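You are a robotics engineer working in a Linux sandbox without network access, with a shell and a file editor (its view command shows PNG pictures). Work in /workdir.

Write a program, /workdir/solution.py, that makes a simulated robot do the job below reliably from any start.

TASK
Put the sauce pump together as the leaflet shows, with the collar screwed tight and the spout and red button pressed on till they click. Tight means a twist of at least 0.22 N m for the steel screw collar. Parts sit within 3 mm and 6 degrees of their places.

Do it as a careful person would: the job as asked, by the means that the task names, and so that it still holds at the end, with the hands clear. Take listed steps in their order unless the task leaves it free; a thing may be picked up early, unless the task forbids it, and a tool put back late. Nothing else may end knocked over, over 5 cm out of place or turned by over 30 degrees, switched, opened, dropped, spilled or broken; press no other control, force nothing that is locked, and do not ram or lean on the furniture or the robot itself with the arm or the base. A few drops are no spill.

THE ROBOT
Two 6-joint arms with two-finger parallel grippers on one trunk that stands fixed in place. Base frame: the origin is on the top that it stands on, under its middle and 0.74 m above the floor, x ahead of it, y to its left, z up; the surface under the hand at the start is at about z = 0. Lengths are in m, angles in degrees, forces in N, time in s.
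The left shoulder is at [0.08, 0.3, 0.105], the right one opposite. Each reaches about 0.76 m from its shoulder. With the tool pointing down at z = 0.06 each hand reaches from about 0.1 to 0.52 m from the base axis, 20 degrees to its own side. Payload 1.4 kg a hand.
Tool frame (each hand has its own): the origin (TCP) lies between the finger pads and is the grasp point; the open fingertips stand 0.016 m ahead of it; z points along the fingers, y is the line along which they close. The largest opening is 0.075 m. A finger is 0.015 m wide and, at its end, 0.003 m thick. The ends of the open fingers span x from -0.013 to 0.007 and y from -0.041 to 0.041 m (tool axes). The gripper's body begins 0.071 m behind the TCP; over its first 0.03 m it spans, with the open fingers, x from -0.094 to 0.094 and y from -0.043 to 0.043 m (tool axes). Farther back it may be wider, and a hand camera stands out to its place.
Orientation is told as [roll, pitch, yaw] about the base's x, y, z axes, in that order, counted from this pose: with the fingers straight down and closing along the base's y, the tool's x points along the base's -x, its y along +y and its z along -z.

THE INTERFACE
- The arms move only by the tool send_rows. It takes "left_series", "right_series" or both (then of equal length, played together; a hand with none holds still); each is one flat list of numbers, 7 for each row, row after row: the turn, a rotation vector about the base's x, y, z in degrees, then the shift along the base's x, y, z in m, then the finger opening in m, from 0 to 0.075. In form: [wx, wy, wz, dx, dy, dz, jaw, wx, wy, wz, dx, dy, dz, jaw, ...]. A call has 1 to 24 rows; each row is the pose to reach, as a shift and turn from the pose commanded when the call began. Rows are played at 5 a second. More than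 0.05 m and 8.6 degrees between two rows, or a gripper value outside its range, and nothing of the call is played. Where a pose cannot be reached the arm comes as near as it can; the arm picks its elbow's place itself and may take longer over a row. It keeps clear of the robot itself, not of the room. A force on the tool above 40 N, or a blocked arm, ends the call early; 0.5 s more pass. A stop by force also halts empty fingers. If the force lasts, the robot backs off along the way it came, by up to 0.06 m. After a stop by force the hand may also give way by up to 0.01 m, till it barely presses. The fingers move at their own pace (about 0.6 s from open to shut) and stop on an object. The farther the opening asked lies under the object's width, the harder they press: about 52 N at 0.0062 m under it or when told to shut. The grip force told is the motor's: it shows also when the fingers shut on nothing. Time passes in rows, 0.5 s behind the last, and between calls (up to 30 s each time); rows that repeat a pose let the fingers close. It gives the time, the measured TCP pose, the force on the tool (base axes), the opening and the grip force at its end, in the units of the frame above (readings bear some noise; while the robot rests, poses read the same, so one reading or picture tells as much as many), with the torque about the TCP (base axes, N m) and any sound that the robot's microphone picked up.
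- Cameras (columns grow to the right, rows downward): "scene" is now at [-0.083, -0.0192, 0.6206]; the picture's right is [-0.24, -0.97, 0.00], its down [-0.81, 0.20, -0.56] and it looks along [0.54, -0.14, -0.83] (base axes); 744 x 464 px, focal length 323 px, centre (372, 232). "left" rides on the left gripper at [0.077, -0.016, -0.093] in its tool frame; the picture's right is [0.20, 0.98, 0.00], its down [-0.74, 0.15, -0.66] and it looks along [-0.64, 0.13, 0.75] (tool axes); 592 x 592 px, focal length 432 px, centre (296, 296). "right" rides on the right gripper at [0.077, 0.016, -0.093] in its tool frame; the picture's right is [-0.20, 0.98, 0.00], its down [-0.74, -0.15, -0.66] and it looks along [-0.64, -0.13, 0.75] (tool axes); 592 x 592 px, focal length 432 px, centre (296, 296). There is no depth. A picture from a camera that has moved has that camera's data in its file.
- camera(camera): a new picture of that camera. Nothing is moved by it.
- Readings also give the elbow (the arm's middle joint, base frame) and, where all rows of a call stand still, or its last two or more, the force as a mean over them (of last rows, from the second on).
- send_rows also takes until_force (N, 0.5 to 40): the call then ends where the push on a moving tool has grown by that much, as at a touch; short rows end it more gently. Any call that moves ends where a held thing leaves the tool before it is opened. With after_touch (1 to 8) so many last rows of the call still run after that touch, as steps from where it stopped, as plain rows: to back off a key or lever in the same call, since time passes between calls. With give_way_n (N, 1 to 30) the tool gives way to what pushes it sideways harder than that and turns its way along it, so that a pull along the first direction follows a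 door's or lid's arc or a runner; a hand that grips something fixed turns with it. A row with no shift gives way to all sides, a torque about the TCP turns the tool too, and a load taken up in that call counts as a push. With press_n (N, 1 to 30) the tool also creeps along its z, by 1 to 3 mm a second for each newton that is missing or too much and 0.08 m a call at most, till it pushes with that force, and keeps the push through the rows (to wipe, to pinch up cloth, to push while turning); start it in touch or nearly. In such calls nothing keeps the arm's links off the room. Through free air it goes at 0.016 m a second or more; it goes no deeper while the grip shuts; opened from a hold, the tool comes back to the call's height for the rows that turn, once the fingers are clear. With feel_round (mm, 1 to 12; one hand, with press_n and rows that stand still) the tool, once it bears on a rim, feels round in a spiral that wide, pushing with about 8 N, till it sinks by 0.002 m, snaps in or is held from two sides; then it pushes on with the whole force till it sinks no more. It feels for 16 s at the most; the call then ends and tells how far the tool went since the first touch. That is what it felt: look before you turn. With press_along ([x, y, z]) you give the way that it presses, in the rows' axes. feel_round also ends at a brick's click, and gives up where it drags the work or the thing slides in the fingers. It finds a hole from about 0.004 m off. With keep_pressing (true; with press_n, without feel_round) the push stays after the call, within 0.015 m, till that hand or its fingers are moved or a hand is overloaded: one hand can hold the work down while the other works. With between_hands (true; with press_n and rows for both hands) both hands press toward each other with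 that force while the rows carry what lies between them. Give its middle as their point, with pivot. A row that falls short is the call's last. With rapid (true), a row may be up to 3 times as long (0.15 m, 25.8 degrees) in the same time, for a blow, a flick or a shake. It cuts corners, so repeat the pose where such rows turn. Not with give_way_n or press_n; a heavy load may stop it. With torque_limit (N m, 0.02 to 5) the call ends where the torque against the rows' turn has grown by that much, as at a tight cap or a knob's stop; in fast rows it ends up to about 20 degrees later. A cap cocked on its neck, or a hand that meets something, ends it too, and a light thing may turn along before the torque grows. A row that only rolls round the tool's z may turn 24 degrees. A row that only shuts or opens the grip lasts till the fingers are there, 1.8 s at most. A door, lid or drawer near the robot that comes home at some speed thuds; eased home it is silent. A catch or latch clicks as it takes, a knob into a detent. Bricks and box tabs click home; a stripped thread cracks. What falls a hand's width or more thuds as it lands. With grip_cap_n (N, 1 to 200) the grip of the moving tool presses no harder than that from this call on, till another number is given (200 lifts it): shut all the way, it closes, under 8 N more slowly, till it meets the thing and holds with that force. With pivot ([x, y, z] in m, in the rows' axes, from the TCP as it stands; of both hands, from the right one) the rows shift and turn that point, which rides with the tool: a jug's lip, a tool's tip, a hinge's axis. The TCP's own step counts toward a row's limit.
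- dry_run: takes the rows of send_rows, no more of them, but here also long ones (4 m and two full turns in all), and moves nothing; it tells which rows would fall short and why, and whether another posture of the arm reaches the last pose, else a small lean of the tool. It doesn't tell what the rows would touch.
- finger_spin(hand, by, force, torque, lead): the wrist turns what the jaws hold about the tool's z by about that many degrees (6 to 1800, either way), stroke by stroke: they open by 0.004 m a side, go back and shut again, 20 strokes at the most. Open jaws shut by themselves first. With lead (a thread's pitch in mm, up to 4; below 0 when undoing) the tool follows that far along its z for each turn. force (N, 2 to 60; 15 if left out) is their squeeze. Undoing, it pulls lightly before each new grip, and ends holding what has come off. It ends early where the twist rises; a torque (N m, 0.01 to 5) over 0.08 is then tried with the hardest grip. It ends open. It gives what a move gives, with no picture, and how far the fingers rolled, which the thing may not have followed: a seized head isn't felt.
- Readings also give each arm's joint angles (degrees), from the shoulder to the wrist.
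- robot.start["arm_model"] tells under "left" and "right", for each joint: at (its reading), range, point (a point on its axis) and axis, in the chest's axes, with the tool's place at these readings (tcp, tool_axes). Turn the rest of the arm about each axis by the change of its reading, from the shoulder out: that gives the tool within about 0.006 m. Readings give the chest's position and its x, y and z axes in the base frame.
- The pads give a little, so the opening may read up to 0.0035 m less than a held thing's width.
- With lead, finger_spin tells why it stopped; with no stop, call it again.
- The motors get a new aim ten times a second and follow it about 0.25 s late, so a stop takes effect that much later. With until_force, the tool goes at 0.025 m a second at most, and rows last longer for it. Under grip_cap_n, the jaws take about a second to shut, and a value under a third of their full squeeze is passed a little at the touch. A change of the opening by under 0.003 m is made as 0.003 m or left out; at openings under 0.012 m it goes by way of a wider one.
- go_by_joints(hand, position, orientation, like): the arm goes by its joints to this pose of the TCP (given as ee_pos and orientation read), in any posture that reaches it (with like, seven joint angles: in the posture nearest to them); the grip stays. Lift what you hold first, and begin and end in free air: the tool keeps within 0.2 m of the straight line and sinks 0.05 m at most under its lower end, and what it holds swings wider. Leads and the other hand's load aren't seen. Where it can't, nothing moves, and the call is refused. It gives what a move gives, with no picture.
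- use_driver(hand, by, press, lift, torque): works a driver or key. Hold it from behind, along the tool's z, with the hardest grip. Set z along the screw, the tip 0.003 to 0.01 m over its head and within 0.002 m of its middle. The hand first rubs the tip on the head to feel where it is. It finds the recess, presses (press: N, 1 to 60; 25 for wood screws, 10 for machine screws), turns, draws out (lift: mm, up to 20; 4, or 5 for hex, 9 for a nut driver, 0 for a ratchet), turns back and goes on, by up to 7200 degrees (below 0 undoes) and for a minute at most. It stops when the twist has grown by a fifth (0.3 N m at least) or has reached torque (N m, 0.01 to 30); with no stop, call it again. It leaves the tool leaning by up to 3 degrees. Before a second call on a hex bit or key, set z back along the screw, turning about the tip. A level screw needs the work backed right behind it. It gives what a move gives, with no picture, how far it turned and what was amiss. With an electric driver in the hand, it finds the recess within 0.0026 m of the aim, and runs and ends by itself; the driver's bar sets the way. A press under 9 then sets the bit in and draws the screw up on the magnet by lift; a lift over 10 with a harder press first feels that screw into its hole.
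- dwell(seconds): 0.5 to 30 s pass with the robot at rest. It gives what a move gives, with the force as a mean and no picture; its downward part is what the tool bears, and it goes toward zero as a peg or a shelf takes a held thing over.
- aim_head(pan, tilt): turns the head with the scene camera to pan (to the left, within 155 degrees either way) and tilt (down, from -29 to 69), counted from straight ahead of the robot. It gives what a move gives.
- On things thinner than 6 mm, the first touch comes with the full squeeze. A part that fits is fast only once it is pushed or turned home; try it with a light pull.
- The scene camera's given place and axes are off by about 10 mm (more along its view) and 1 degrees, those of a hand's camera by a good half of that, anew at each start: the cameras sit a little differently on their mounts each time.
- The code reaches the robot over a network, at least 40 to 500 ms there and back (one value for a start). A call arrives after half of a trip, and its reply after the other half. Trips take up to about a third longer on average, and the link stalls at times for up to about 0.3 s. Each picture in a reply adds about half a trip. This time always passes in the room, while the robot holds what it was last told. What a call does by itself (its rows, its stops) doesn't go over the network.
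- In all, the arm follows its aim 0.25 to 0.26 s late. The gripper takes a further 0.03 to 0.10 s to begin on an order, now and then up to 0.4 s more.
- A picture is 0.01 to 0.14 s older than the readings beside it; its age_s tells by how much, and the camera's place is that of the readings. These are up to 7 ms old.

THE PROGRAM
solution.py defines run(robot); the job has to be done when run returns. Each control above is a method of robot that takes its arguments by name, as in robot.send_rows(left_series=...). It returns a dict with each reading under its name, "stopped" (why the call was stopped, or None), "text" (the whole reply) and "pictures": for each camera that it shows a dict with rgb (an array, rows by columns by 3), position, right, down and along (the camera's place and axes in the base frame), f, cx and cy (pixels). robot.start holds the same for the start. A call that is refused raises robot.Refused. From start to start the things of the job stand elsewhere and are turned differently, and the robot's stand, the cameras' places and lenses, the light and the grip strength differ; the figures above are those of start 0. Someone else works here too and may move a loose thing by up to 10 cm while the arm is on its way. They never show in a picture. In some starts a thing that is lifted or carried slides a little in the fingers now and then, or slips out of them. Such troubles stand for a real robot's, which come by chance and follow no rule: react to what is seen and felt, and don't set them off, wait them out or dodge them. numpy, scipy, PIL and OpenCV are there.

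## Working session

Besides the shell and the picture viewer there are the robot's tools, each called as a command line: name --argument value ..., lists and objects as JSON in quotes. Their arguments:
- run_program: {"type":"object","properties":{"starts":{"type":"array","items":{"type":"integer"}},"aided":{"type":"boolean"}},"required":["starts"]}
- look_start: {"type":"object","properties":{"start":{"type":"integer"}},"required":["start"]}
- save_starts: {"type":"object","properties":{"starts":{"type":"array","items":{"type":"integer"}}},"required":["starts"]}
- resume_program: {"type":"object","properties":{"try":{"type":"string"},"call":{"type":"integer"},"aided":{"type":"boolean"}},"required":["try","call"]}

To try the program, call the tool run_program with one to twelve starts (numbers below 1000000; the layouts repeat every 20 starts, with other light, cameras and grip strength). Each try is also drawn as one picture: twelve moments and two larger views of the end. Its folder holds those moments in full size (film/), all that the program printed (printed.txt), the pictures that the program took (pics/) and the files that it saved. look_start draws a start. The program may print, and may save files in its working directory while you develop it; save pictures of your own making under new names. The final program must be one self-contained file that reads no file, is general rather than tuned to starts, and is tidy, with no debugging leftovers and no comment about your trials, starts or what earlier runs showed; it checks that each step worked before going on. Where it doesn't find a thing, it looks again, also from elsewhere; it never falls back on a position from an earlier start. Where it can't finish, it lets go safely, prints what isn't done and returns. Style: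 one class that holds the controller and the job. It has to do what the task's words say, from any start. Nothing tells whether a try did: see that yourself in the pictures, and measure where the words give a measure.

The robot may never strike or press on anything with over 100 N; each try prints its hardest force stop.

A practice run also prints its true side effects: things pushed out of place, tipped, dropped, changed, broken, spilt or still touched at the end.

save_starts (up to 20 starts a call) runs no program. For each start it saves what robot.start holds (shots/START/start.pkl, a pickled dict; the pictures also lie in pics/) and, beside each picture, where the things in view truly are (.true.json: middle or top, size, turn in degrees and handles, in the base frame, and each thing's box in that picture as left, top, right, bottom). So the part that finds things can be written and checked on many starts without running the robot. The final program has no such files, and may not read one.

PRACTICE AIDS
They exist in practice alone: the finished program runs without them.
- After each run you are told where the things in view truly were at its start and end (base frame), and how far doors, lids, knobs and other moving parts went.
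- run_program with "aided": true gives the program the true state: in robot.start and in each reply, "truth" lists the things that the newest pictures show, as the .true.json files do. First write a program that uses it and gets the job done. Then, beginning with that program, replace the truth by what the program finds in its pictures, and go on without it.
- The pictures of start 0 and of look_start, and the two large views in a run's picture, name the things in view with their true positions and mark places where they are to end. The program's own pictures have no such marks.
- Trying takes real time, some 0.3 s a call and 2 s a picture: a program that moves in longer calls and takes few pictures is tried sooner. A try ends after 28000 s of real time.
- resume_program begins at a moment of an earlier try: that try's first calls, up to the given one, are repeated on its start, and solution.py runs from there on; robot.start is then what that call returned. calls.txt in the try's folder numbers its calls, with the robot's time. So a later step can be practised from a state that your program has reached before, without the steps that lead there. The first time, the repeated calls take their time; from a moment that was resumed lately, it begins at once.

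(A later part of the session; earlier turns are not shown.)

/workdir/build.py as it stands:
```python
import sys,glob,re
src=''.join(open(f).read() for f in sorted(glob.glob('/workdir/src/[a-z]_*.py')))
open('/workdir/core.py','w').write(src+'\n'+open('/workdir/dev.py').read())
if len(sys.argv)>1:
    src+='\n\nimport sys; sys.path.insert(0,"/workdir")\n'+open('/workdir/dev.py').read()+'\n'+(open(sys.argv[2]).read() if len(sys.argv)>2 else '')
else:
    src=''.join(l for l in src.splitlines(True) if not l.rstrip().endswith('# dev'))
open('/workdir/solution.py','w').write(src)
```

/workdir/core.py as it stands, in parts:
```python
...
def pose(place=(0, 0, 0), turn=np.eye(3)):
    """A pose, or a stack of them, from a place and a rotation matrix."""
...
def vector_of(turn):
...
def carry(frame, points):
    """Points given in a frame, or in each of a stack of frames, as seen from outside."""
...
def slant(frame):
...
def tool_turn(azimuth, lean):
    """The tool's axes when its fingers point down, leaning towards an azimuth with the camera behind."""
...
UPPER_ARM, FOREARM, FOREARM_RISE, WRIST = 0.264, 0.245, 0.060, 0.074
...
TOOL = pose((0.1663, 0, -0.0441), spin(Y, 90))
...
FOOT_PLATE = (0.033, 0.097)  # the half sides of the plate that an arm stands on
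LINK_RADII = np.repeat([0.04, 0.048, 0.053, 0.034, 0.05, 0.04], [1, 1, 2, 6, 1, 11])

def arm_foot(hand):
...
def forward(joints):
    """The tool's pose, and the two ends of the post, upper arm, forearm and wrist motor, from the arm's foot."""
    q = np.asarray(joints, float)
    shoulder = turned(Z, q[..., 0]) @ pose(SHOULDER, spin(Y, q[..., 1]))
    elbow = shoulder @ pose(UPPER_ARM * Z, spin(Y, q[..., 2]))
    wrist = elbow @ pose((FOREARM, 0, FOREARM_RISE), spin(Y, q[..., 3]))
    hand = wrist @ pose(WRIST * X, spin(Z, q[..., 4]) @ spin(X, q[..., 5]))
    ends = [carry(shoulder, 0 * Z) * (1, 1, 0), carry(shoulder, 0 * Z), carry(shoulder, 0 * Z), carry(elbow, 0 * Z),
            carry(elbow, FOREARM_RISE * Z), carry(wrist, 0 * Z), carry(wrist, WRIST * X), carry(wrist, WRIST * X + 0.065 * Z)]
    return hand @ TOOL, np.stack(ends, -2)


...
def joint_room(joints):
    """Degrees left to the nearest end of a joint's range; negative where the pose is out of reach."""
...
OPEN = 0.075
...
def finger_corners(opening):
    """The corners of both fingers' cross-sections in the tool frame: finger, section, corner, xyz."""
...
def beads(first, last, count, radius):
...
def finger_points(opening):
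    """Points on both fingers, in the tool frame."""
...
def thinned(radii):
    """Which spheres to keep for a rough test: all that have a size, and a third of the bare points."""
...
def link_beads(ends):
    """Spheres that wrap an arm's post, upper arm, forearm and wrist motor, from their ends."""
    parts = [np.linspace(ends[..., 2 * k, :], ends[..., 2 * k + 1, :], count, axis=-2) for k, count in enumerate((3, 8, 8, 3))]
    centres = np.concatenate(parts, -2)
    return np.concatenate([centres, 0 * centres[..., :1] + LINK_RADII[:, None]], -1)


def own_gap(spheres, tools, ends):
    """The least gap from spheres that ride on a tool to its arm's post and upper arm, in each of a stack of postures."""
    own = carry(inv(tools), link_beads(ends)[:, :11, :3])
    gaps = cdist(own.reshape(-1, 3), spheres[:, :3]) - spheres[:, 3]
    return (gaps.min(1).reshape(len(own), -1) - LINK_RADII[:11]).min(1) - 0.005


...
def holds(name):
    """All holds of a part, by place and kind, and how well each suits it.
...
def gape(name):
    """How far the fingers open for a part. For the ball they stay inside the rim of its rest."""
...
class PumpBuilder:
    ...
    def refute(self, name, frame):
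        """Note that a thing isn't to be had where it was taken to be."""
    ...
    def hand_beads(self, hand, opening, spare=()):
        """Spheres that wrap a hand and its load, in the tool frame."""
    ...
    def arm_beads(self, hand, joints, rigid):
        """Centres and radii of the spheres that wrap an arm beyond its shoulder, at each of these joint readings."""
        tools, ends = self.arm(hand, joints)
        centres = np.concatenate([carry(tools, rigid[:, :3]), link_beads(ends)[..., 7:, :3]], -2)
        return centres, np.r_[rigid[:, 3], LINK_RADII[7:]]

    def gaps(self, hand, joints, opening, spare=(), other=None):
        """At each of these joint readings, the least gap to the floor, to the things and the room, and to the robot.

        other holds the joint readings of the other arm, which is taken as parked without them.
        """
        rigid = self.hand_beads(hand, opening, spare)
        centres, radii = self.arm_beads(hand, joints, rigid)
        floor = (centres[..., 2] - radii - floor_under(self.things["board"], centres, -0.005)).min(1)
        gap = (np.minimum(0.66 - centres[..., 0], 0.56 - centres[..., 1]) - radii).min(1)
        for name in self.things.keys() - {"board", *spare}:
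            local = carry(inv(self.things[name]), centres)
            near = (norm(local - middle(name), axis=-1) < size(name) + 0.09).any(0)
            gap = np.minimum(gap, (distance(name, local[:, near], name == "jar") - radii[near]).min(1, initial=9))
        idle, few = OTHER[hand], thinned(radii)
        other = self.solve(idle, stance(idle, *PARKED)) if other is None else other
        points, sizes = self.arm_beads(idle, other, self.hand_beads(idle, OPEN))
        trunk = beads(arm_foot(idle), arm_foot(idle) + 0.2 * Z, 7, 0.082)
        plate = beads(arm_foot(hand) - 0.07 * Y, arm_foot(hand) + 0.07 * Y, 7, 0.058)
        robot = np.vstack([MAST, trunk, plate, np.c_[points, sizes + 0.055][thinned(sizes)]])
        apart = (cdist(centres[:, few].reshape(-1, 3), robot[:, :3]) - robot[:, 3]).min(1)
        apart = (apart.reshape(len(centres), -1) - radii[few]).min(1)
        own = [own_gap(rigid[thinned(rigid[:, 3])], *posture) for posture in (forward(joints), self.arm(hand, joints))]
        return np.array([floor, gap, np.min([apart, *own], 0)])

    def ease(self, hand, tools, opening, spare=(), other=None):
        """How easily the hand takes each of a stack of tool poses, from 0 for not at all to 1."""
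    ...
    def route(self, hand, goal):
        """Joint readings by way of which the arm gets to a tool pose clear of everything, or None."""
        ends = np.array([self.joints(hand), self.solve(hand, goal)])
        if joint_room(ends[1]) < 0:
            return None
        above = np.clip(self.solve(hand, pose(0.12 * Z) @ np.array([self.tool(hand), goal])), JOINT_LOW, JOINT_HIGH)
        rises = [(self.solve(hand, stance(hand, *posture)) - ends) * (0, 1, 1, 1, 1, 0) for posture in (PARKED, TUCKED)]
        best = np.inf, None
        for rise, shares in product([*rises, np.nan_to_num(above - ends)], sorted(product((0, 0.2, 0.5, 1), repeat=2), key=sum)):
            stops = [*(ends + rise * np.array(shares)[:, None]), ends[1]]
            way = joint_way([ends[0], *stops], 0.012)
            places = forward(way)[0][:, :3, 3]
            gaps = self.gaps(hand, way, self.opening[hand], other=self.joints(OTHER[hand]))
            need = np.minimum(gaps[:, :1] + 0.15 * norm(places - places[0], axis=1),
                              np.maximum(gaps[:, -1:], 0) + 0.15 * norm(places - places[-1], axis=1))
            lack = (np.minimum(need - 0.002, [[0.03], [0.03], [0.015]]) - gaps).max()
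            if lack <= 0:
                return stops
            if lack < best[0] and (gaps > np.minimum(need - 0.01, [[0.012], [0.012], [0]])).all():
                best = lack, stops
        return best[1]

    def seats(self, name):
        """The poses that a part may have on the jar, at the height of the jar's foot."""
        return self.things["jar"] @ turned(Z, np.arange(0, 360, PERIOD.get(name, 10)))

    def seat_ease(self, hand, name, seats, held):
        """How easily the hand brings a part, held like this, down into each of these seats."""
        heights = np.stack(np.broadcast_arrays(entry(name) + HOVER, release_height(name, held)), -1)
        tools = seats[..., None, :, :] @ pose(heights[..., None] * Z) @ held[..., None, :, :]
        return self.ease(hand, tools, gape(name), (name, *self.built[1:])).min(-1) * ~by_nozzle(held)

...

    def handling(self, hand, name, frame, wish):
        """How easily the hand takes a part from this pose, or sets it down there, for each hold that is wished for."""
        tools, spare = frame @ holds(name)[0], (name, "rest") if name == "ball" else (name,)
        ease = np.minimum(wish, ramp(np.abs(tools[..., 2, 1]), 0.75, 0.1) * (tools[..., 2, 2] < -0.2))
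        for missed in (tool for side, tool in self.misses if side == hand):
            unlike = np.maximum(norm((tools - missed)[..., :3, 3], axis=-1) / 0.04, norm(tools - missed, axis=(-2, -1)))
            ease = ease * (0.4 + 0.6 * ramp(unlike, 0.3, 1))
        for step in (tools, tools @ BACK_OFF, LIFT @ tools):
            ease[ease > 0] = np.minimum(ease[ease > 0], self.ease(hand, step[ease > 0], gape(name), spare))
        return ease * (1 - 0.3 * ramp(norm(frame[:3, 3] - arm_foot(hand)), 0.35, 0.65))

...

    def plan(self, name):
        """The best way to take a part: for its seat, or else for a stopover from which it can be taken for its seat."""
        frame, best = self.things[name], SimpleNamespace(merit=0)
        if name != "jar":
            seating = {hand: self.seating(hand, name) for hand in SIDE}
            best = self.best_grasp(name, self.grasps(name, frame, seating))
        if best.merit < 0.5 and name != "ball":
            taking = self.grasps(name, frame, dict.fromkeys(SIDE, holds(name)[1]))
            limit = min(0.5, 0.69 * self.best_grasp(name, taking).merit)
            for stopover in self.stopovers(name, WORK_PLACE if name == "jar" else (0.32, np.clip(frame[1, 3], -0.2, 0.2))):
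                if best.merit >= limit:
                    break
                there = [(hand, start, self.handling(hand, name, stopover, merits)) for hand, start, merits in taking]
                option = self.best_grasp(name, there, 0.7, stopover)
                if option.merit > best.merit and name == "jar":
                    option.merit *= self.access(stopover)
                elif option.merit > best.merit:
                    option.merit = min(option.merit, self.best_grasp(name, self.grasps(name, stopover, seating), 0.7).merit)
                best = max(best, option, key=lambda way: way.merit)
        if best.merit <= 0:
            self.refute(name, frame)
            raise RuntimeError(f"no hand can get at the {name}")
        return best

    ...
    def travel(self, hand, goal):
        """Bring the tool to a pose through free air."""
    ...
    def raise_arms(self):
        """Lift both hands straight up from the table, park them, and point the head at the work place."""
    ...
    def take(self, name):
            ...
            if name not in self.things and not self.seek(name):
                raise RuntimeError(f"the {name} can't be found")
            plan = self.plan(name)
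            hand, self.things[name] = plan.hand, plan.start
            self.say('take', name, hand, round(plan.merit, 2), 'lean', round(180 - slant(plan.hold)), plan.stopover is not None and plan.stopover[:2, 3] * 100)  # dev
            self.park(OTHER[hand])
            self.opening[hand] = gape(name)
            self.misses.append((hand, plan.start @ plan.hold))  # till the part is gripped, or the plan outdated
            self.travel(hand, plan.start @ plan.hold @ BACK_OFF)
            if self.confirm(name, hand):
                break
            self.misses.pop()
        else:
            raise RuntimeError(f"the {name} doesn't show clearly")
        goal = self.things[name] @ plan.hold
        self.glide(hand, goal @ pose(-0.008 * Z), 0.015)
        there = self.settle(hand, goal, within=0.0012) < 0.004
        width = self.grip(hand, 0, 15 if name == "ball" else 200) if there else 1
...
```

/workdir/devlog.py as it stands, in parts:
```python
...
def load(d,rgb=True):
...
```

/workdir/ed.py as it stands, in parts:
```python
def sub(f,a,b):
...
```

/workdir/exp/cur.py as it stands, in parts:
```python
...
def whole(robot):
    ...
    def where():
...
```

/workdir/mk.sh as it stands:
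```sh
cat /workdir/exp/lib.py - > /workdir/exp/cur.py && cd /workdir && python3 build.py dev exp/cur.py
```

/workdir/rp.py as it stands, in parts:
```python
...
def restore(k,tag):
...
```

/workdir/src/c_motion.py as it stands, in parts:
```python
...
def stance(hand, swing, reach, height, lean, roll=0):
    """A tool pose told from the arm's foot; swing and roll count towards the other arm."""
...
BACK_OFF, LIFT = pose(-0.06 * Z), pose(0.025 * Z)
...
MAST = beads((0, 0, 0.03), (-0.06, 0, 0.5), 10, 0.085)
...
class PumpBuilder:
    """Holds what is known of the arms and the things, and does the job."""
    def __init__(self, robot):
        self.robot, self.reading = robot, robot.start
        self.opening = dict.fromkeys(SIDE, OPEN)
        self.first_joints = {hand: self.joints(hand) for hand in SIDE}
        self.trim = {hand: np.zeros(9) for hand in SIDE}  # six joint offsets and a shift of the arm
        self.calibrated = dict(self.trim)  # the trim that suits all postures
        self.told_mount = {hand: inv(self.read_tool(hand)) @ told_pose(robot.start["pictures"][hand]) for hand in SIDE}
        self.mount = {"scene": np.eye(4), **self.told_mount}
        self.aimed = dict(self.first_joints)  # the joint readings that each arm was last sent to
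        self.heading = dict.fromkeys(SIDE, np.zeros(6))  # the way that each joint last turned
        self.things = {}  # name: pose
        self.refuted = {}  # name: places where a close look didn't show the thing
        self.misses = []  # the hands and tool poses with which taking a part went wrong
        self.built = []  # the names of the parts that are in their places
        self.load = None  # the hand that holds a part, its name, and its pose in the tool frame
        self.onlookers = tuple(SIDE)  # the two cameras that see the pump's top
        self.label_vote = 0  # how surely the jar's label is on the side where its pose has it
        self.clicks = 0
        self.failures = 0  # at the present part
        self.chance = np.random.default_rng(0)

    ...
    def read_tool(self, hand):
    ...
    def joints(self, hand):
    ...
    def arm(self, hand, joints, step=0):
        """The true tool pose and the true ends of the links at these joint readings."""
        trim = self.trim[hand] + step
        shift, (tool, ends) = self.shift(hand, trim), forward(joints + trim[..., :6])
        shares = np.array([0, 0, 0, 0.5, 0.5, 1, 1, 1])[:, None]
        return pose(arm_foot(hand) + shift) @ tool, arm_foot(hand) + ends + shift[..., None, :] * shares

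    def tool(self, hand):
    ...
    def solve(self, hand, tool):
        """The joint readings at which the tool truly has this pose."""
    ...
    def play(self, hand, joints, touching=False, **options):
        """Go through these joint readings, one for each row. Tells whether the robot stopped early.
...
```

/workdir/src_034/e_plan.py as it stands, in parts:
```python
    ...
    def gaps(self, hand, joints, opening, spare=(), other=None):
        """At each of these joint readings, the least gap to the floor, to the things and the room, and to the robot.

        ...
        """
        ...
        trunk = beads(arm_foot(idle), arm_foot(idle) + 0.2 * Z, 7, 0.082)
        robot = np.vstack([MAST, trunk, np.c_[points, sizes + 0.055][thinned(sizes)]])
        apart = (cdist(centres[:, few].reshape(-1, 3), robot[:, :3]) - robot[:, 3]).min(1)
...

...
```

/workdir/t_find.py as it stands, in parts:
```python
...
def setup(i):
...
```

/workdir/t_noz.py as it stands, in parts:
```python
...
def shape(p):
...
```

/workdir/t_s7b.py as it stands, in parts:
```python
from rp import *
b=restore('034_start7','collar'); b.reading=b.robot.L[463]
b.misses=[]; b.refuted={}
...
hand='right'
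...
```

```bash
cd /workdir && sh mk.sh <<'E'
def run(robot):
    b=PumpBuilder(robot); b.raise_arms(); h='right'; rng=np.random.default_rng(1); out=[]
    b.play(h,[b.solve(h,stance(h,0,0.2,0.15,15))]); b.play(h,[b.solve(h,stance(h,0,0.13,0.12,0))])
    now=b.read_tool(h); j0=b.joints(h)
    while len(out)<450:
        op=rng.uniform(0.03,0.075); T=pose((rng.uniform(.09,.18),rng.uniform(-.47,-.13),rng.uniform(0.015,0.075)),tool_turn(rng.uniform(0,360),rng.uniform(-25,45)))
        j=b.solve(h,T)
        if not joint_room(j)>3: continue
        rigid=b.hand_beads(h,op); tool,ends=forward(j[None]); c=carry(tool[0],rigid[:,:3])
        d=(norm(np.maximum(np.abs(c)-(0.036,0.1,0.015),0),axis=1)-rigid[:,3]).min()
        if own_gap(rigid,tool,ends)[0]<0.008 or not 0.003<d<0.04 or (c[:,2]-rigid[:,3]).min()<0: continue
        way=pose(arm_foot(h))@forward(np.linspace(j0,j,5)[1:])[0]
        rows=np.c_[vector_of(way@inv(now)),(way-now)[:,:3,3],np.full(4,op)]
        try: t=robot.dry_run(right_series=rows.ravel().tolist())['text']
        except robot.Refused as e: t='REF '+str(e)
        out.append((j,op,t))
    pickle.dump(out,open('plate.pkl','wb')); print(out[0][2][:400])
E
```

```text
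(no output)
```

run_program --starts '[7]' --aided true

```text
start 7: the program ran to its end; ended at 94 s after 457 calls; force stops 0; side effects: none; picture: runs/036_start7/film.png
truly, at the start (base frame, m): steel pump jar middle [0.179, -0.092, 0.068], turned -175.0 degrees; black pump lid middle [0.358, 0.046, 0.029], turned -84.0 degrees; white pump barrel middle [0.328, 0.166, 0.065], turned -55.0 degrees; steel valve ball middle [0.215, 0.04, 0.03], turned -90.0 degrees; steel spring middle [0.458, 0.155, 0.011], turned -90.0 degrees; blue piston middle [0.46, -0.069, 0.031], turned -128.0 degrees; steel screw collar middle [0.303, -0.437, 0.025], turned 20.0 degrees; red push button middle [0.152, -0.214, 0.016], turned 140.0 degrees; green prep board middle [0.29, -0.11, 0.006], turned -90.0 degrees; sauce pump leaflet middle [0.567, -0.1, 0.133], turned -93.0 degrees; ball rest middle [0.215, 0.04, 0.018], turned -90.0 degrees
truly, at the end (base frame, m): steel pump jar middle [0.179, -0.092, 0.068], turned -175.0 degrees; black pump lid middle [0.358, 0.046, 0.029], turned -84.0 degrees; white pump barrel middle [0.328, 0.166, 0.065], turned -55.0 degrees; steel valve ball middle [0.215, 0.04, 0.03], turned -90.0 degrees; steel spring middle [0.458, 0.155, 0.011], turned -90.0 degrees; blue piston middle [0.46, -0.069, 0.031], turned -128.0 degrees; steel screw collar middle [0.303, -0.437, 0.025], turned 20.0 degrees; black pump spout middle [0.144, -0.35, 0.017], turned 172.0 degrees; red push button middle [0.152, -0.214, 0.016], turned 140.0 degrees; green prep board middle [0.29, -0.11, 0.006], turned -90.0 degrees; ball rest middle [0.215, 0.04, 0.018], turned -90.0 degrees; sauce pump leaflet middle [0.567, -0.1, 0.133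], turned -93.0 degrees
right hand would fall short: row 4 (row 4: the arm would meet the robot's body; short by 0.011 m and 7.0 degrees; no clear posture reaches the last pose from here; it does with the tool turned by [3.0, 13.0, 7.0] degrees about the base axes)
```

```bash
cd /workdir && export OMP_NUM_THREADS=1 OPENBLAS_NUM_THREADS=1 && cat > t1.py <<'E'
from rp import *
import collections,re
D=pickle.load(open('runs/036_start7/plate.pkl','rb'))
print(collections.Counter(re.sub(r'[-\d.]+','#',t)[:110] for j,o,t in D).most_common(8))
b=restore('034_start7','collar'); b.load=None
ok=np.array(['short' not in t and 'REF' not in t for j,o,t in D]); print(ok.mean())
C=[]; own=[]
for j,o,t in D:
    rigid=b.hand_beads('right',o); tool,ends=forward(j[None]); C.append(np.c_[carry(tool[0],rigid[:,:3]),rigid[:,3]]); own.append(own_gap(rigid,tool,ends)[0])
C=np.array(C); own=np.array(own)
res=[]
for a,bb,h in product(np.arange(0,0.05,0.006),np.arange(0.05,0.115,0.006),np.arange(-0.02,0.04,0.006)):
    d=(norm(np.maximum(np.abs(C[...,:2])-(a,bb),0),axis=2)**2+np.maximum(C[...,2]-h,0)**2)**.5-C[...,3]; d=d.min(1)
    o=np.argsort(d); err=np.cumsum(ok[o])+((~ok).sum()-np.cumsum(~ok[o])); k=err.argmin(); res.append((err[k],a,bb,h,d[o[k]]))
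for r in sorted(res)[:8]: print(r[0],np.array(r[1:])*1000)
e,a,bb,h,r=sorted(res)[0]
d=((norm(np.maximum(np.abs(C[...,:2])-(a,bb),0),axis=2)**2+np.maximum(C[...,2]-h,0)**2)**.5-C[...,3]).min(1)
for lo in np.arange(-0.012,0.03,0.003): m=(d-r>lo)&(d-r<=lo+0.003); print(round(lo*1000),m.sum(),ok[m].sum(), (own[m&~ok]*1000).round()[:8])
E
python3 t1.py
```

```text
[('every row is in reach', 291), ("right hand would fall short: row # (row #: the arm would meet the robot's body; short by # m and # degrees; no", 139), ("right hand would fall short: row #, #, # (row #: the arm would meet the robot's body; short by # m and # degre", 7), ("right hand would fall short: row #, # (row #: the arm would meet the robot's body; short by # m and # degrees;", 6), ("right hand would fall short: row # (row #: the arm would meet the robot's body; short by # m and # degrees; an", 5), ('right hand would fall short: row # (row #: joint # at its end (# is at the shoulder); short by # m and # degre', 2)]
0.6466666666666666
65 [ 0.  86.  34.  46.8]
65 [18. 92. 34. 29.]
66 [ 0.  74.  34.  54.9]
66 [ 0.  80.  34.  49.1]
66 [ 6.  80.  34.  43.9]
66 [12.  80.  34.  42.4]
66 [18.  86.  34.  33.9]
67 [ 0.  92.  34.  43.9]
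-12 23 3 [11. 25. 12. 28. 12. 20. 23. 16.]
-9 28 7 [12. 13.  9. 23. 11. 25. 11. 14.]
-6 23 10 [20. 13. 27. 12. 15.  9. 27. 15.]
-3 34 13 [15. 10. 36. 25. 26. 14. 19. 15.]
0 33 24 [17. 11. 13. 24. 12. 14. 13. 27.]
3 50 37 [37. 15. 21. 29. 22. 19. 22. 30.]
6 40 33 [11. 13. 25. 19. 18. 44.  9.]
9 32 30 [29. 36.]
12 39 39 []
15 29 29 []
18 27 27 []
21 19 18 [8.]
24 16 16 []
27 4 4 []
```

```bash
cd /workdir && export OMP_NUM_THREADS=1 OPENBLAS_NUM_THREADS=1 && cat > t1.py <<'E'
from rp import *
import collections,re
from scipy.optimize import differential_evolution as de
D=[d for d in pickle.load(open('runs/036_start7/plate.pkl','rb')) if 'in reach' in d[2] or ("short: row 4 (" in d[2] and 'body' in d[2])]
b=restore('034_start7','collar'); b.load=None
ok=np.array(['short' not in t for j,o,t in D]); print(len(D),ok.mean())
def test(name,pts):
    C=np.array([carry(forward(j)[0],pts(o)) for j,o,t in D])
    def dist(p):
        q=np.abs(C[...,:2]-(p[3],0))
        return ((norm(np.maximum(q-p[:2],0),axis=2)**2+np.maximum(C[...,2]-p[2],0)**2)**.5).min(1)-p[4]
    f=lambda p:np.logaddexp(0,-np.where(ok,1,-1)*dist(p)/0.002).clip(0,4).mean()
    r=de(f,[(0,.06),(0,.13),(-.02,.1),(-.02,.02),(0,.07)],popsize=6,maxiter=40,seed=0,polish=False); d=dist(r.x)
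    print(name,r.x*1000,'%.3f'%r.fun,((d>0)!=ok).sum(), np.sort(d[~ok])[-8:]*1000,np.sort(d[ok])[:5]*1000)
test('fingers',lambda o:finger_corners(o).reshape(-1,3))
test('tips',lambda o:finger_corners(o)[:,:2].reshape(-1,3))
test('open fingers',lambda o:finger_corners(.075).reshape(-1,3))
test('open tips',lambda o:finger_corners(.075)[:,:2].reshape(-1,3))
test('tcp',lambda o:np.zeros((1,3)))
E
python3 t1.py
```

```text
435 0.6689655172413793
fingers [ 43.9 103.8  59.5 -16.3  13.9] 0.328 61 [ 6.9  7.6  7.7  8.6  9.2 10.5 15.6 23.7] [-5.3 -4.8 -4.  -3.9 -3.6]
tips [ 51.8 119.5  73.2  -7.    1.9] 0.634 95 [36.5 38.4 43.6 45.1 45.7 47.2 53.5 61.8] [-1.9 -1.9 -1.9 -1.9 -1.9]
open fingers [ 14.5  77.7  48.6 -10.3  37.3] 0.128 25 [ 1.2  1.9  2.6  4.1  5.5  6.6 12.9 25.4] [-3.8 -1.7 -1.5 -1.5 -1.2]
open tips [ 9.3 71.  22.9 -9.6 52.3] 0.459 63 [31.1 31.7 34.  36.2 37.4 40.7 54.6 70.3] [-11.6  -8.9  -6.2  -6.2  -4.9]
tcp [ 19.4 100.8  20.5  -9.8  65.7] 0.762 107 [28.  30.6 33.2 35.  35.9 36.  41.7 45.5] [-35.9 -28.2 -21.9 -21.2 -20.4]
```

```bash
cd /workdir && export OMP_NUM_THREADS=1 OPENBLAS_NUM_THREADS=1 && cat > t1.py <<'E'
from rp import *
from scipy.optimize import differential_evolution as de
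D=[d for d in pickle.load(open('runs/036_start7/plate.pkl','rb')) if 'in reach' in d[2] or ("short: row 4 (" in d[2] and 'body' in d[2])]
b=restore('034_start7','collar'); b.load=None
ok=np.array(['short' not in t for j,o,t in D]); print(len(D),ok.mean())
J=np.array([d[0] for d in D]); tool,ends=forward(J)
for op in (0.06,0.075,0.088):
    rigid=b.hand_beads('right',op); own=own_gap(rigid,tool,ends)
    C=carry(tool,finger_corners(op).reshape(-1,3))
    def dist(p):
        return ((norm(np.maximum(np.abs(C[...,:2])-p[:2],0),axis=2)**2+np.maximum(C[...,2]-p[2],0)**2)**.5).min(1)-p[3]
    g=lambda p:np.minimum(dist(p),own-p[4])
    f=lambda p:np.logaddexp(0,-np.where(ok,1,-1)*g(p)/0.002).clip(0,4).mean()
    r=de(f,[(0,.06),(0.05,.13),(-.02,.1),(0,.05),(-.01,.02)],popsize=6,maxiter=40,seed=0,polish=False); d=g(r.x)
    print(op,r.x*1000,'%.3f'%r.fun,((d>0)!=ok).sum(), np.sort(d[~ok])[-8:]*1000,np.sort(d[ok])[:5]*1000)
    if op==0.075:
        import matplotlib; matplotlib.use('Agg')
E
python3 t1.py 2>&1 | tail -5
```

```text
Traceback (most recent call last):
  File "/workdir/t1.py", line 17, in <module>
    import matplotlib; matplotlib.use('Agg')
    ^^^^^^^^^^^^^^^^^
ModuleNotFoundError: No module named 'matplotlib'
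```

```bash
cd /workdir && export OMP_NUM_THREADS=1 OPENBLAS_NUM_THREADS=1 && sed -i '/if op==0.075:/,$d' t1.py && python3 t1.py 2>&1 | tail -5
```

```text
435 0.6689655172413793
0.06 [ 5.6 82.8 47.7 39.5 -2.7] 0.150 25 [ 2.1  2.5  2.7  4.6  4.7  6.9  7.  20.2] [-8.5 -4.4 -2.5 -2.4 -2.4]
0.075 [ 5.5 77.5 49.3 36.5 -8.1] 0.126 23 [ 1.5  1.8  2.9  3.3  3.6  4.9  6.8 24.8] [-2.8 -2.  -1.7 -1.7 -1.4]
0.088 [ 0.3 69.9 46.  40.4 -9.9] 0.134 29 [ 1.4  1.5  2.1  3.8  3.8  5.   6.4 29. ] [-3.4 -3.3 -3.3 -2.4 -1.6]
```

```bash
cd /workdir && export OMP_NUM_THREADS=1 OPENBLAS_NUM_THREADS=1 && cat > t1.py <<'E'
from rp import *
from scipy.optimize import differential_evolution as de
D=[d for d in pickle.load(open('runs/036_start7/plate.pkl','rb')) if 'in reach' in d[2] or ("short: row 4 (" in d[2] and 'body' in d[2])]
b=restore('034_start7','collar'); b.load=None
ok=np.array(['short' not in t for j,o,t in D]); print(len(D),ok.mean())
J=np.array([d[0] for d in D]); tool,ends=forward(J)
def run(name,g,bounds):
    f=lambda p:np.logaddexp(0,-np.where(ok,1,-1)*g(p)/0.002).clip(0,4).mean()
    r=de(f,bounds,popsize=8,maxiter=60,seed=0,polish=False); d=g(r.x)
    print(name,r.x*1000,'%.3f'%r.fun,((d>0)!=ok).sum(), np.sort(d[~ok])[-8:]*1000,np.sort(d[ok])[:5]*1000); return d
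cap=lambda C,p:np.sqrt((C[...,0]-p[3])**2+np.maximum(np.abs(C[...,1])-p[0],0)**2+(C[...,2]-p[1])**2)-p[2]
C=carry(tool,finger_points(0.075))
B=[(0.04,.12),(0,.08),(0.02,.08),(-.02,.02)]
d=run('capsule',lambda p:cap(C,p).min(1),B)
def g(p):
    P=np.vstack([np.linspace((p[4],s*p[5],p[6]),(p[7],s*p[8],-0.07),8) for s in(1,-1)])
    return cap(carry(tool,P),p).min(1)
run('caps',g,B+[(-.02,.02),(0.02,.06),(-.03,.02),(-.06,.01),(0.02,.07)])
print(J[~ok][np.argsort(d[~ok])[-3:]], tool[~ok][np.argsort(d[~ok])[-3:]][:,:3,3]*1000)
E
python3 t1.py
```

```text
435 0.6689655172413793
capsule [76.  45.7 39.6  2.8] 0.116 21 [ 0.7  1.4  1.8  2.2  3.3  6.9 12.4 25.5] [-1.4 -0.7 -0.7 -0.7 -0.6]
caps [ 68.   53.8  74.   -4.3  -6.1  27.3 -26.1 -52.2  35.6] 0.177 34 [ 3.7  4.   4.6  4.7  6.7  9.7 13.5 42.5] [-4.  -3.7 -3.1 -3.  -3. ]
[[ 99.2  -0.4  40.5  68.  -16.  -40. ]
 [  2.7 -19.4  60.9  56.7  16.6  63.2]
 [ 83.3 -33.5  67.8  33.4 -39.3  57.1]] [[ 49.4 151.7  52.6]
 [ 99.8  90.   19.6]
 [ 96.4 164.1  18.4]]
```

```bash
cd /workdir && export OMP_NUM_THREADS=1 OPENBLAS_NUM_THREADS=1 && cat > t2.py <<'E'
from ed import *
sub('a','''LINK_RADII = np.repeat([0.04, 0.048, 0.053, 0.034, 0.05, 0.04], [1, 1, 2, 6, 1, 11])''',
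'''LINK_RADII = np.repeat([0.04, 0.048, 0.053, 0.034, 0.05, 0.04], [8, 1, 2, 6, 1, 11])
SHOULDER_BEADS, ELBOW_BEADS = 14, 18  # how many of the links' spheres lie about the shoulder, and up to the elbow''')
sub('a','''the two ends of the post, upper arm, forearm and wrist motor, from''','''the two ends of the plinth, post, upper arm, forearm and wrist motor, from''')
sub('a','''    ends = [carry(shoulder, 0 * Z) * (1, 1, 0), carry(shoulder, 0 * Z), carry(shoulder, 0 * Z), carry(elbow, 0 * Z),
            carry(elbow, FOREARM_RISE * Z), carry(wrist, 0 * Z), carry(wrist, WRIST * X), carry(wrist, WRIST * X + 0.065 * Z)]
    return hand @ TOOL, np.stack(ends, -2)''','''    top = shoulder[..., :3, 3]
    ends = [(0, -0.076, 0.046), (0, 0.076, 0.046), top * (1, 1, 0), top, top, elbow[..., :3, 3],
            carry(elbow, FOREARM_RISE * Z), wrist[..., :3, 3], hand[..., :3, 3], carry(wrist, WRIST * X + 0.065 * Z)]
    return hand @ TOOL, np.stack(np.broadcast_arrays(*ends), -2)''')
sub('a','''"""Spheres that wrap an arm's post, upper arm, forearm and wrist motor, from their ends."""''','''"""Spheres that wrap an arm's links, from their ends."""''')
sub('a','enumerate((3, 8, 8, 3))','enumerate((7, 3, 8, 8, 3))')
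sub('a','''to its arm's post and upper arm, in each''','''to its arm up to the elbow, in each''')
sub('a','link_beads(ends)[:, :11, :3]','link_beads(ends)[:, :ELBOW_BEADS, :3]')
sub('a','LINK_RADII[:11]','LINK_RADII[:ELBOW_BEADS]')
sub('c','np.array([0, 0, 0, 0.5, 0.5, 1, 1, 1])[:, None]','np.repeat([0, 0.5, 1], [5, 2, 3])[:, None]')
sub('e','link_beads(ends)[..., 7:, :3]','link_beads(ends)[..., SHOULDER_BEADS:, :3]')
sub('e','LINK_RADII[7:]','LINK_RADII[SHOULDER_BEADS:]')
sub('e','''        plate = beads(arm_foot(hand) - 0.07 * Y, arm_foot(hand) + 0.07 * Y, 7, 0.058)
        robot = np.vstack([MAST, trunk, plate, np.c_''','''        robot = np.vstack([MAST, trunk, np.c_''')
sub('e','''        own = [own_gap(rigid[thinned(rigid[:, 3])], *posture)''','''        wide = self.hand_beads(hand, OPEN, spare)  # the robot guards itself against fingers that are wide open
        own = [own_gap(wide[thinned(wide[:, 3])], *posture)''')
sub('e','''        rigid = self.hand_beads(hand, opening, spare)
        centres, radii = self.arm_beads(hand, joints, rigid)''','''        centres, radii = self.arm_beads(hand, joints, self.hand_beads(hand, opening, spare))''')
E
python3 t2.py; python3 build.py; cat > t1.py <<'E'
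from rp import *
D=[d for d in pickle.load(open('runs/036_start7/plate.pkl','rb')) if 'in reach' in d[2] or ("short: row 4 (" in d[2] and 'body' in d[2])]
b=restore('034_start7','collar'); b.load=None
ok=np.array(['short' not in t for j,o,t in D]); J=np.array([d[0] for d in D]); w=b.hand_beads('right',OPEN)
d=own_gap(w[thinned(w[:,3])],*forward(J)); print(np.sort(d[~ok])[-14:]*1000, (d[ok]<0.001).mean())
b=restore('035_start51','seek0'); b.reading=b.robot.L[86]; print(b.gaps('left',b.joints('left')[None],0.046,('ball',)).T*1000)
E
python3 t1.py; python3 t_s7b.py | head -4; python3 t_plan.py 3 7
```

```text
[-3.6 -3.3 -3.3 -3.  -2.8 -2.8 -2.5 -1.5 -1.4 -0.9 -0.5 -0.3  3.1 10.8] 0.17525773195876287
[[30.6 98.   7.2]]
spout 0.10013268586781485 right 19.999999999979764 [ 0.3 -0.2  0. ]
button 0.5788152396157048 left 59.999999999933834 False
   az 200.0 lean -35.0 0.015 room 13 [ 0.7 89.9 12.8] [-13.6  15.   39.1  72.7 -12.5 -18.4] [80.5  0.  41. ]
   az 190.0 lean -35.0 0.015 room 12 [  3.8 103.3  12.1] [-18.8  17.   36.6  74.1  -9.9 -14.3] [71.2  0.  32.6]
3 jar r41/25[26 -2] lid l96/25 bar r79/45 bal l96/5 spr l99/35 pis r95/45 col r100/30 spo r16/20[ 32 -20] > r92/35 but r95/35 31s
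7 jar r14/35[ 34 -13] lid r86/25 bar l89/55 bal r91/10 spr l36/105[29 14]L > l63/85 pis r28/85 col r97/35 spo r1/20[ 27 -26] > r80/35 but l58/60 47s
```

```bash
cd /workdir && export OMP_NUM_THREADS=1 OPENBLAS_NUM_THREADS=1 && cat > t2.py <<'E'
from ed import *
sub('e','''        for step in (tools, tools @ BACK_OFF, LIFT @ tools):
            ease[ease > 0] = np.minimum(ease[ease > 0], self.ease(hand, step[ease > 0], gape(name), spare))
''','''        for step in (tools, LIFT @ tools):
            ease[ease > 0] = np.minimum(ease[ease > 0], self.ease(hand, step[ease > 0], gape(name), spare))
        ease[ease > 0] = np.minimum(ease[ease > 0], self.approaches(hand, name, tools[ease > 0])[1].max(0))
''')
sub('e','''    def handling(self''','''    def approaches(self, hand, name, tools):
        """Two tool poses from which to come to each of these holds on a part, along the fingers or from above, and their ease."""
        starts = np.array([tools @ BACK_OFF, LIFT @ LIFT @ tools])
        return starts, np.minimum(self.ease(hand, starts, gape(name), (name,)).T, (1, 0.4)).T

    def handling(self''')
sub('g','''            self.travel(hand, plan.start @ plan.hold @ BACK_OFF)
''','''            starts, ease = self.approaches(hand, name, plan.start @ plan.hold)
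            self.travel(hand, starts[ease.argmax()])
''')
E
python3 t2.py; python3 build.py; cat > t1.py <<'E'
from rp import *
b=restore('035_start51','seek0'); b.reading=b.robot.L[86]; j=b.joints('left')[None]; w=b.hand_beads('left',OPEN)
print(own_gap(w,*forward(j))*1000, own_gap(w[thinned(w[:,3])],*forward(j))*1000, carry(forward(j)[0][0],w[:4,:3])*1000)
E
python3 t1.py; python3 t_s7b.py | head -2; python3 t_plan.py 3 7
```

```text
[7.2] [7.2] [[ 50.1 -64.9  36.3]
 [ 50.9 -62.2  36.3]
 [ 59.8 -67.8  33.3]
 [ 60.5 -65.1  33.3]]
spout 0.10112873221138562 right 19.999999999979764 [ 0.3 -0.2  0. ]
button 0.5788152396157048 left 59.999999999933834 False
3 jar r41/25[26 -2] lid l96/25 bar r79/45 bal l96/5 spr l99/35 pis r95/45 col r100/30 spo r16/20[ 32 -20] > r92/35 but r95/35 38s
7 jar r16/35[ 28 -11] lid r87/25 bar l95/45 bal l98/5 spr l36/105[29 14]L > l64/85 pis r32/95 col r97/35 spo r1/20[ 35 -25] > r97/35 but r12/15[ 23 -27] > r74/40 62s
```

```bash
cd /workdir && export OMP_NUM_THREADS=1 OPENBLAS_NUM_THREADS=1 && cat > t1.py <<'E'
from t_find import *
for i in (7,3):
    b,V,th=setup(i); T=pickle.load(open(f'v/things{i}.pkl','rb')); b.things={k:T[k] for k in ('board','leaflet','spout','button','rest')}; b.calibrated=dict(b.trim)
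    print(i,b.trim['right'][:6],b.trim['right'][6:]*1000)
    f=b.things['spout']; hand='right'; name='spout'
    G,lik=holds(name); tools=(f@G).reshape(-1,4,4); lk=lik.ravel(); H=G.reshape(-1,4,4)
    e=[b.ease(hand,s,gape(name),(name,)) for s in (tools,LIFT@tools,tools@BACK_OFF,LIFT@LIFT@tools)]
    m=b.handling(hand,name,f,lik).ravel(); J=b.solve(hand,tools)
    for k in list(np.argsort(-m)[:4])+list(np.argsort(-e[0])[:4]):
        print(k//lik.shape[1],'lean %.0f'%(180-slant(H[k])),'m %.2f lik %.2f'%(m[k],lk[k]),np.array([x[k] for x in e])*100,J[k],b.gaps(hand,J[k][None],gape(name),(name,)).T*1000)
E
python3 t1.py
```

```text
7 [ 0.5 -0.1 -0.2 -4.2 -1.8 -2.4] [-0.7 -0.9  0.7]
13 lean 20 m 0.02 lik 0.41 [29.7  1.8 14.7 25.6] [-50.    4.5  41.   68.7   5.1  11.4] [[  0.1 261.9   4.9]]
37 lean 45 m 0.00 lik 0.45 [0. 0. 0. 0.] [ -55.3   -7.3   53.8   83.4   31.5 -142.9] [[ -2.8  90.4 -42.3]]
37 lean 45 m 0.00 lik 0.39 [0. 0. 0. 0.] [ -56.    -7.1   53.    84.4   31.  -143.6] [[  0.  273.2 -41.4]]
37 lean 45 m 0.00 lik 0.33 [0. 0. 0. 0.] [ -56.7   -6.9   52.1   85.4   30.6 -144.3] [[  2.8 274.9 -40. ]]
20 lean 25 m 0.00 lik 0.00 [78.7 43.9 14.6 25.1] [-17.5   4.6  43.8  68.5  -9.6 -23.2] [[  2.1 164.4  11.5]]
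20 lean 25 m 0.00 lik 0.00 [69.1 34.7 20.6 31.1] [-17.7   4.8  44.6  67.4  -9.6 -23.4] [[  0.7 164.3  10.2]]
19 lean 25 m 0.00 lik 0.00 [59.3 60.4  9.3 20.1] [-22.2   6.6  41.6  69.5  -7.5 -18.2] [[  7.3 173.9   8.8]]
20 lean 20 m 0.00 lik 0.00 [58.3 34.6 25.5 21.1] [-19.2  -0.8  46.2  66.6  -7.9 -25.7] [[  2.8 182.3   8.7]]
3 [-0.2  0.2 -0.   3.5  1.9 -0.3] [-0.4  1.7  1. ]
37 lean 20 m 0.22 lik 0.22 [98.4 93.6 43.5 53.9] [ 5.6  2.7 38.7 64.6 -5.4 -9.4] [[10.1 84.  13.9]]
37 lean 15 m 0.22 lik 0.25 [21.7 99.  58.1 68.7] [  5.   -2.6  41.4  62.2  -4.7 -10.3] [[10.2 86.1  3.9]]
37 lean 25 m 0.20 lik 0.20 [99.  78.1 28.1 39. ] [ 6.2  7.8 36.1 67.1 -6.  -8.6] [[10.1 82.1 21.5]]
37 lean 15 m 0.19 lik 0.19 [45.  99.  52.3 62.8] [  5.1  -2.8  40.6  63.2  -4.7 -10.3] [[14.1 87.9  6.9]]
37 lean 25 m 0.08 lik 0.08 [99.  66.2 16.5 27.5] [ 6.3  7.6 34.3 69.  -6.  -8.5] [[17.3 85.3 23. ]]
37 lean 25 m 0.14 lik 0.14 [99.  72.1 22.3 33.2] [ 6.2  7.7 35.2 68.1 -6.  -8.6] [[13.7 83.7 22.2]]
37 lean 25 m 0.20 lik 0.20 [99.  78.1 28.1 39. ] [ 6.2  7.8 36.1 67.1 -6.  -8.6] [[10.1 82.1 21.5]]
37 lean 20 m 0.10 lik 0.10 [99.  81.6 31.8 42.3] [ 5.8  2.4 37.1 66.5 -5.4 -9.3] [[17.6 87.5 19.8]]
```

```bash
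cd /workdir && export OMP_NUM_THREADS=1 OPENBLAS_NUM_THREADS=1 && cat > t2.py <<'E'
from ed import *
sub('c','''        self.built = []  #''','''        self.daring = 0  # how much nearer than usual a hand may come to its own arm
        self.built = []  #''')
sub('e','''np.min([apart, *own], 0)])''','''np.minimum(apart, np.min(own, 0) + self.daring)])''')
sub('e','''    def plan(self, name):
''','''    def best_way(self, name):
''')
sub('e','''        if best.merit <= 0:
            self.refute(name, frame)
''','''        return best

    def plan(self, name):
        """How to take a part. Where there is no good way, the hand dares nearer to its arm, which the robot guards itself."""
        for self.daring in (0, 0.005, 0.01):
            best = self.best_way(name)
            if best.merit > 0.08:
                break
        if best.merit <= 0:
            self.refute(name, self.things[name])
''')
E
python3 t2.py; python3 build.py; python3 t_plan.py 7; sh mk.sh <<'E'
def run(robot): whole(robot)
E
```

```text
7 jar r16/35[ 28 -11] lid r87/25 bar l95/45 bal l98/5 spr l36/105[29 14]L > l64/85 pis r32/95 col r97/35 spo r18/20[ 35 -25] > r97/35 but r12/15[ 23 -27] > r74/40 61s
```

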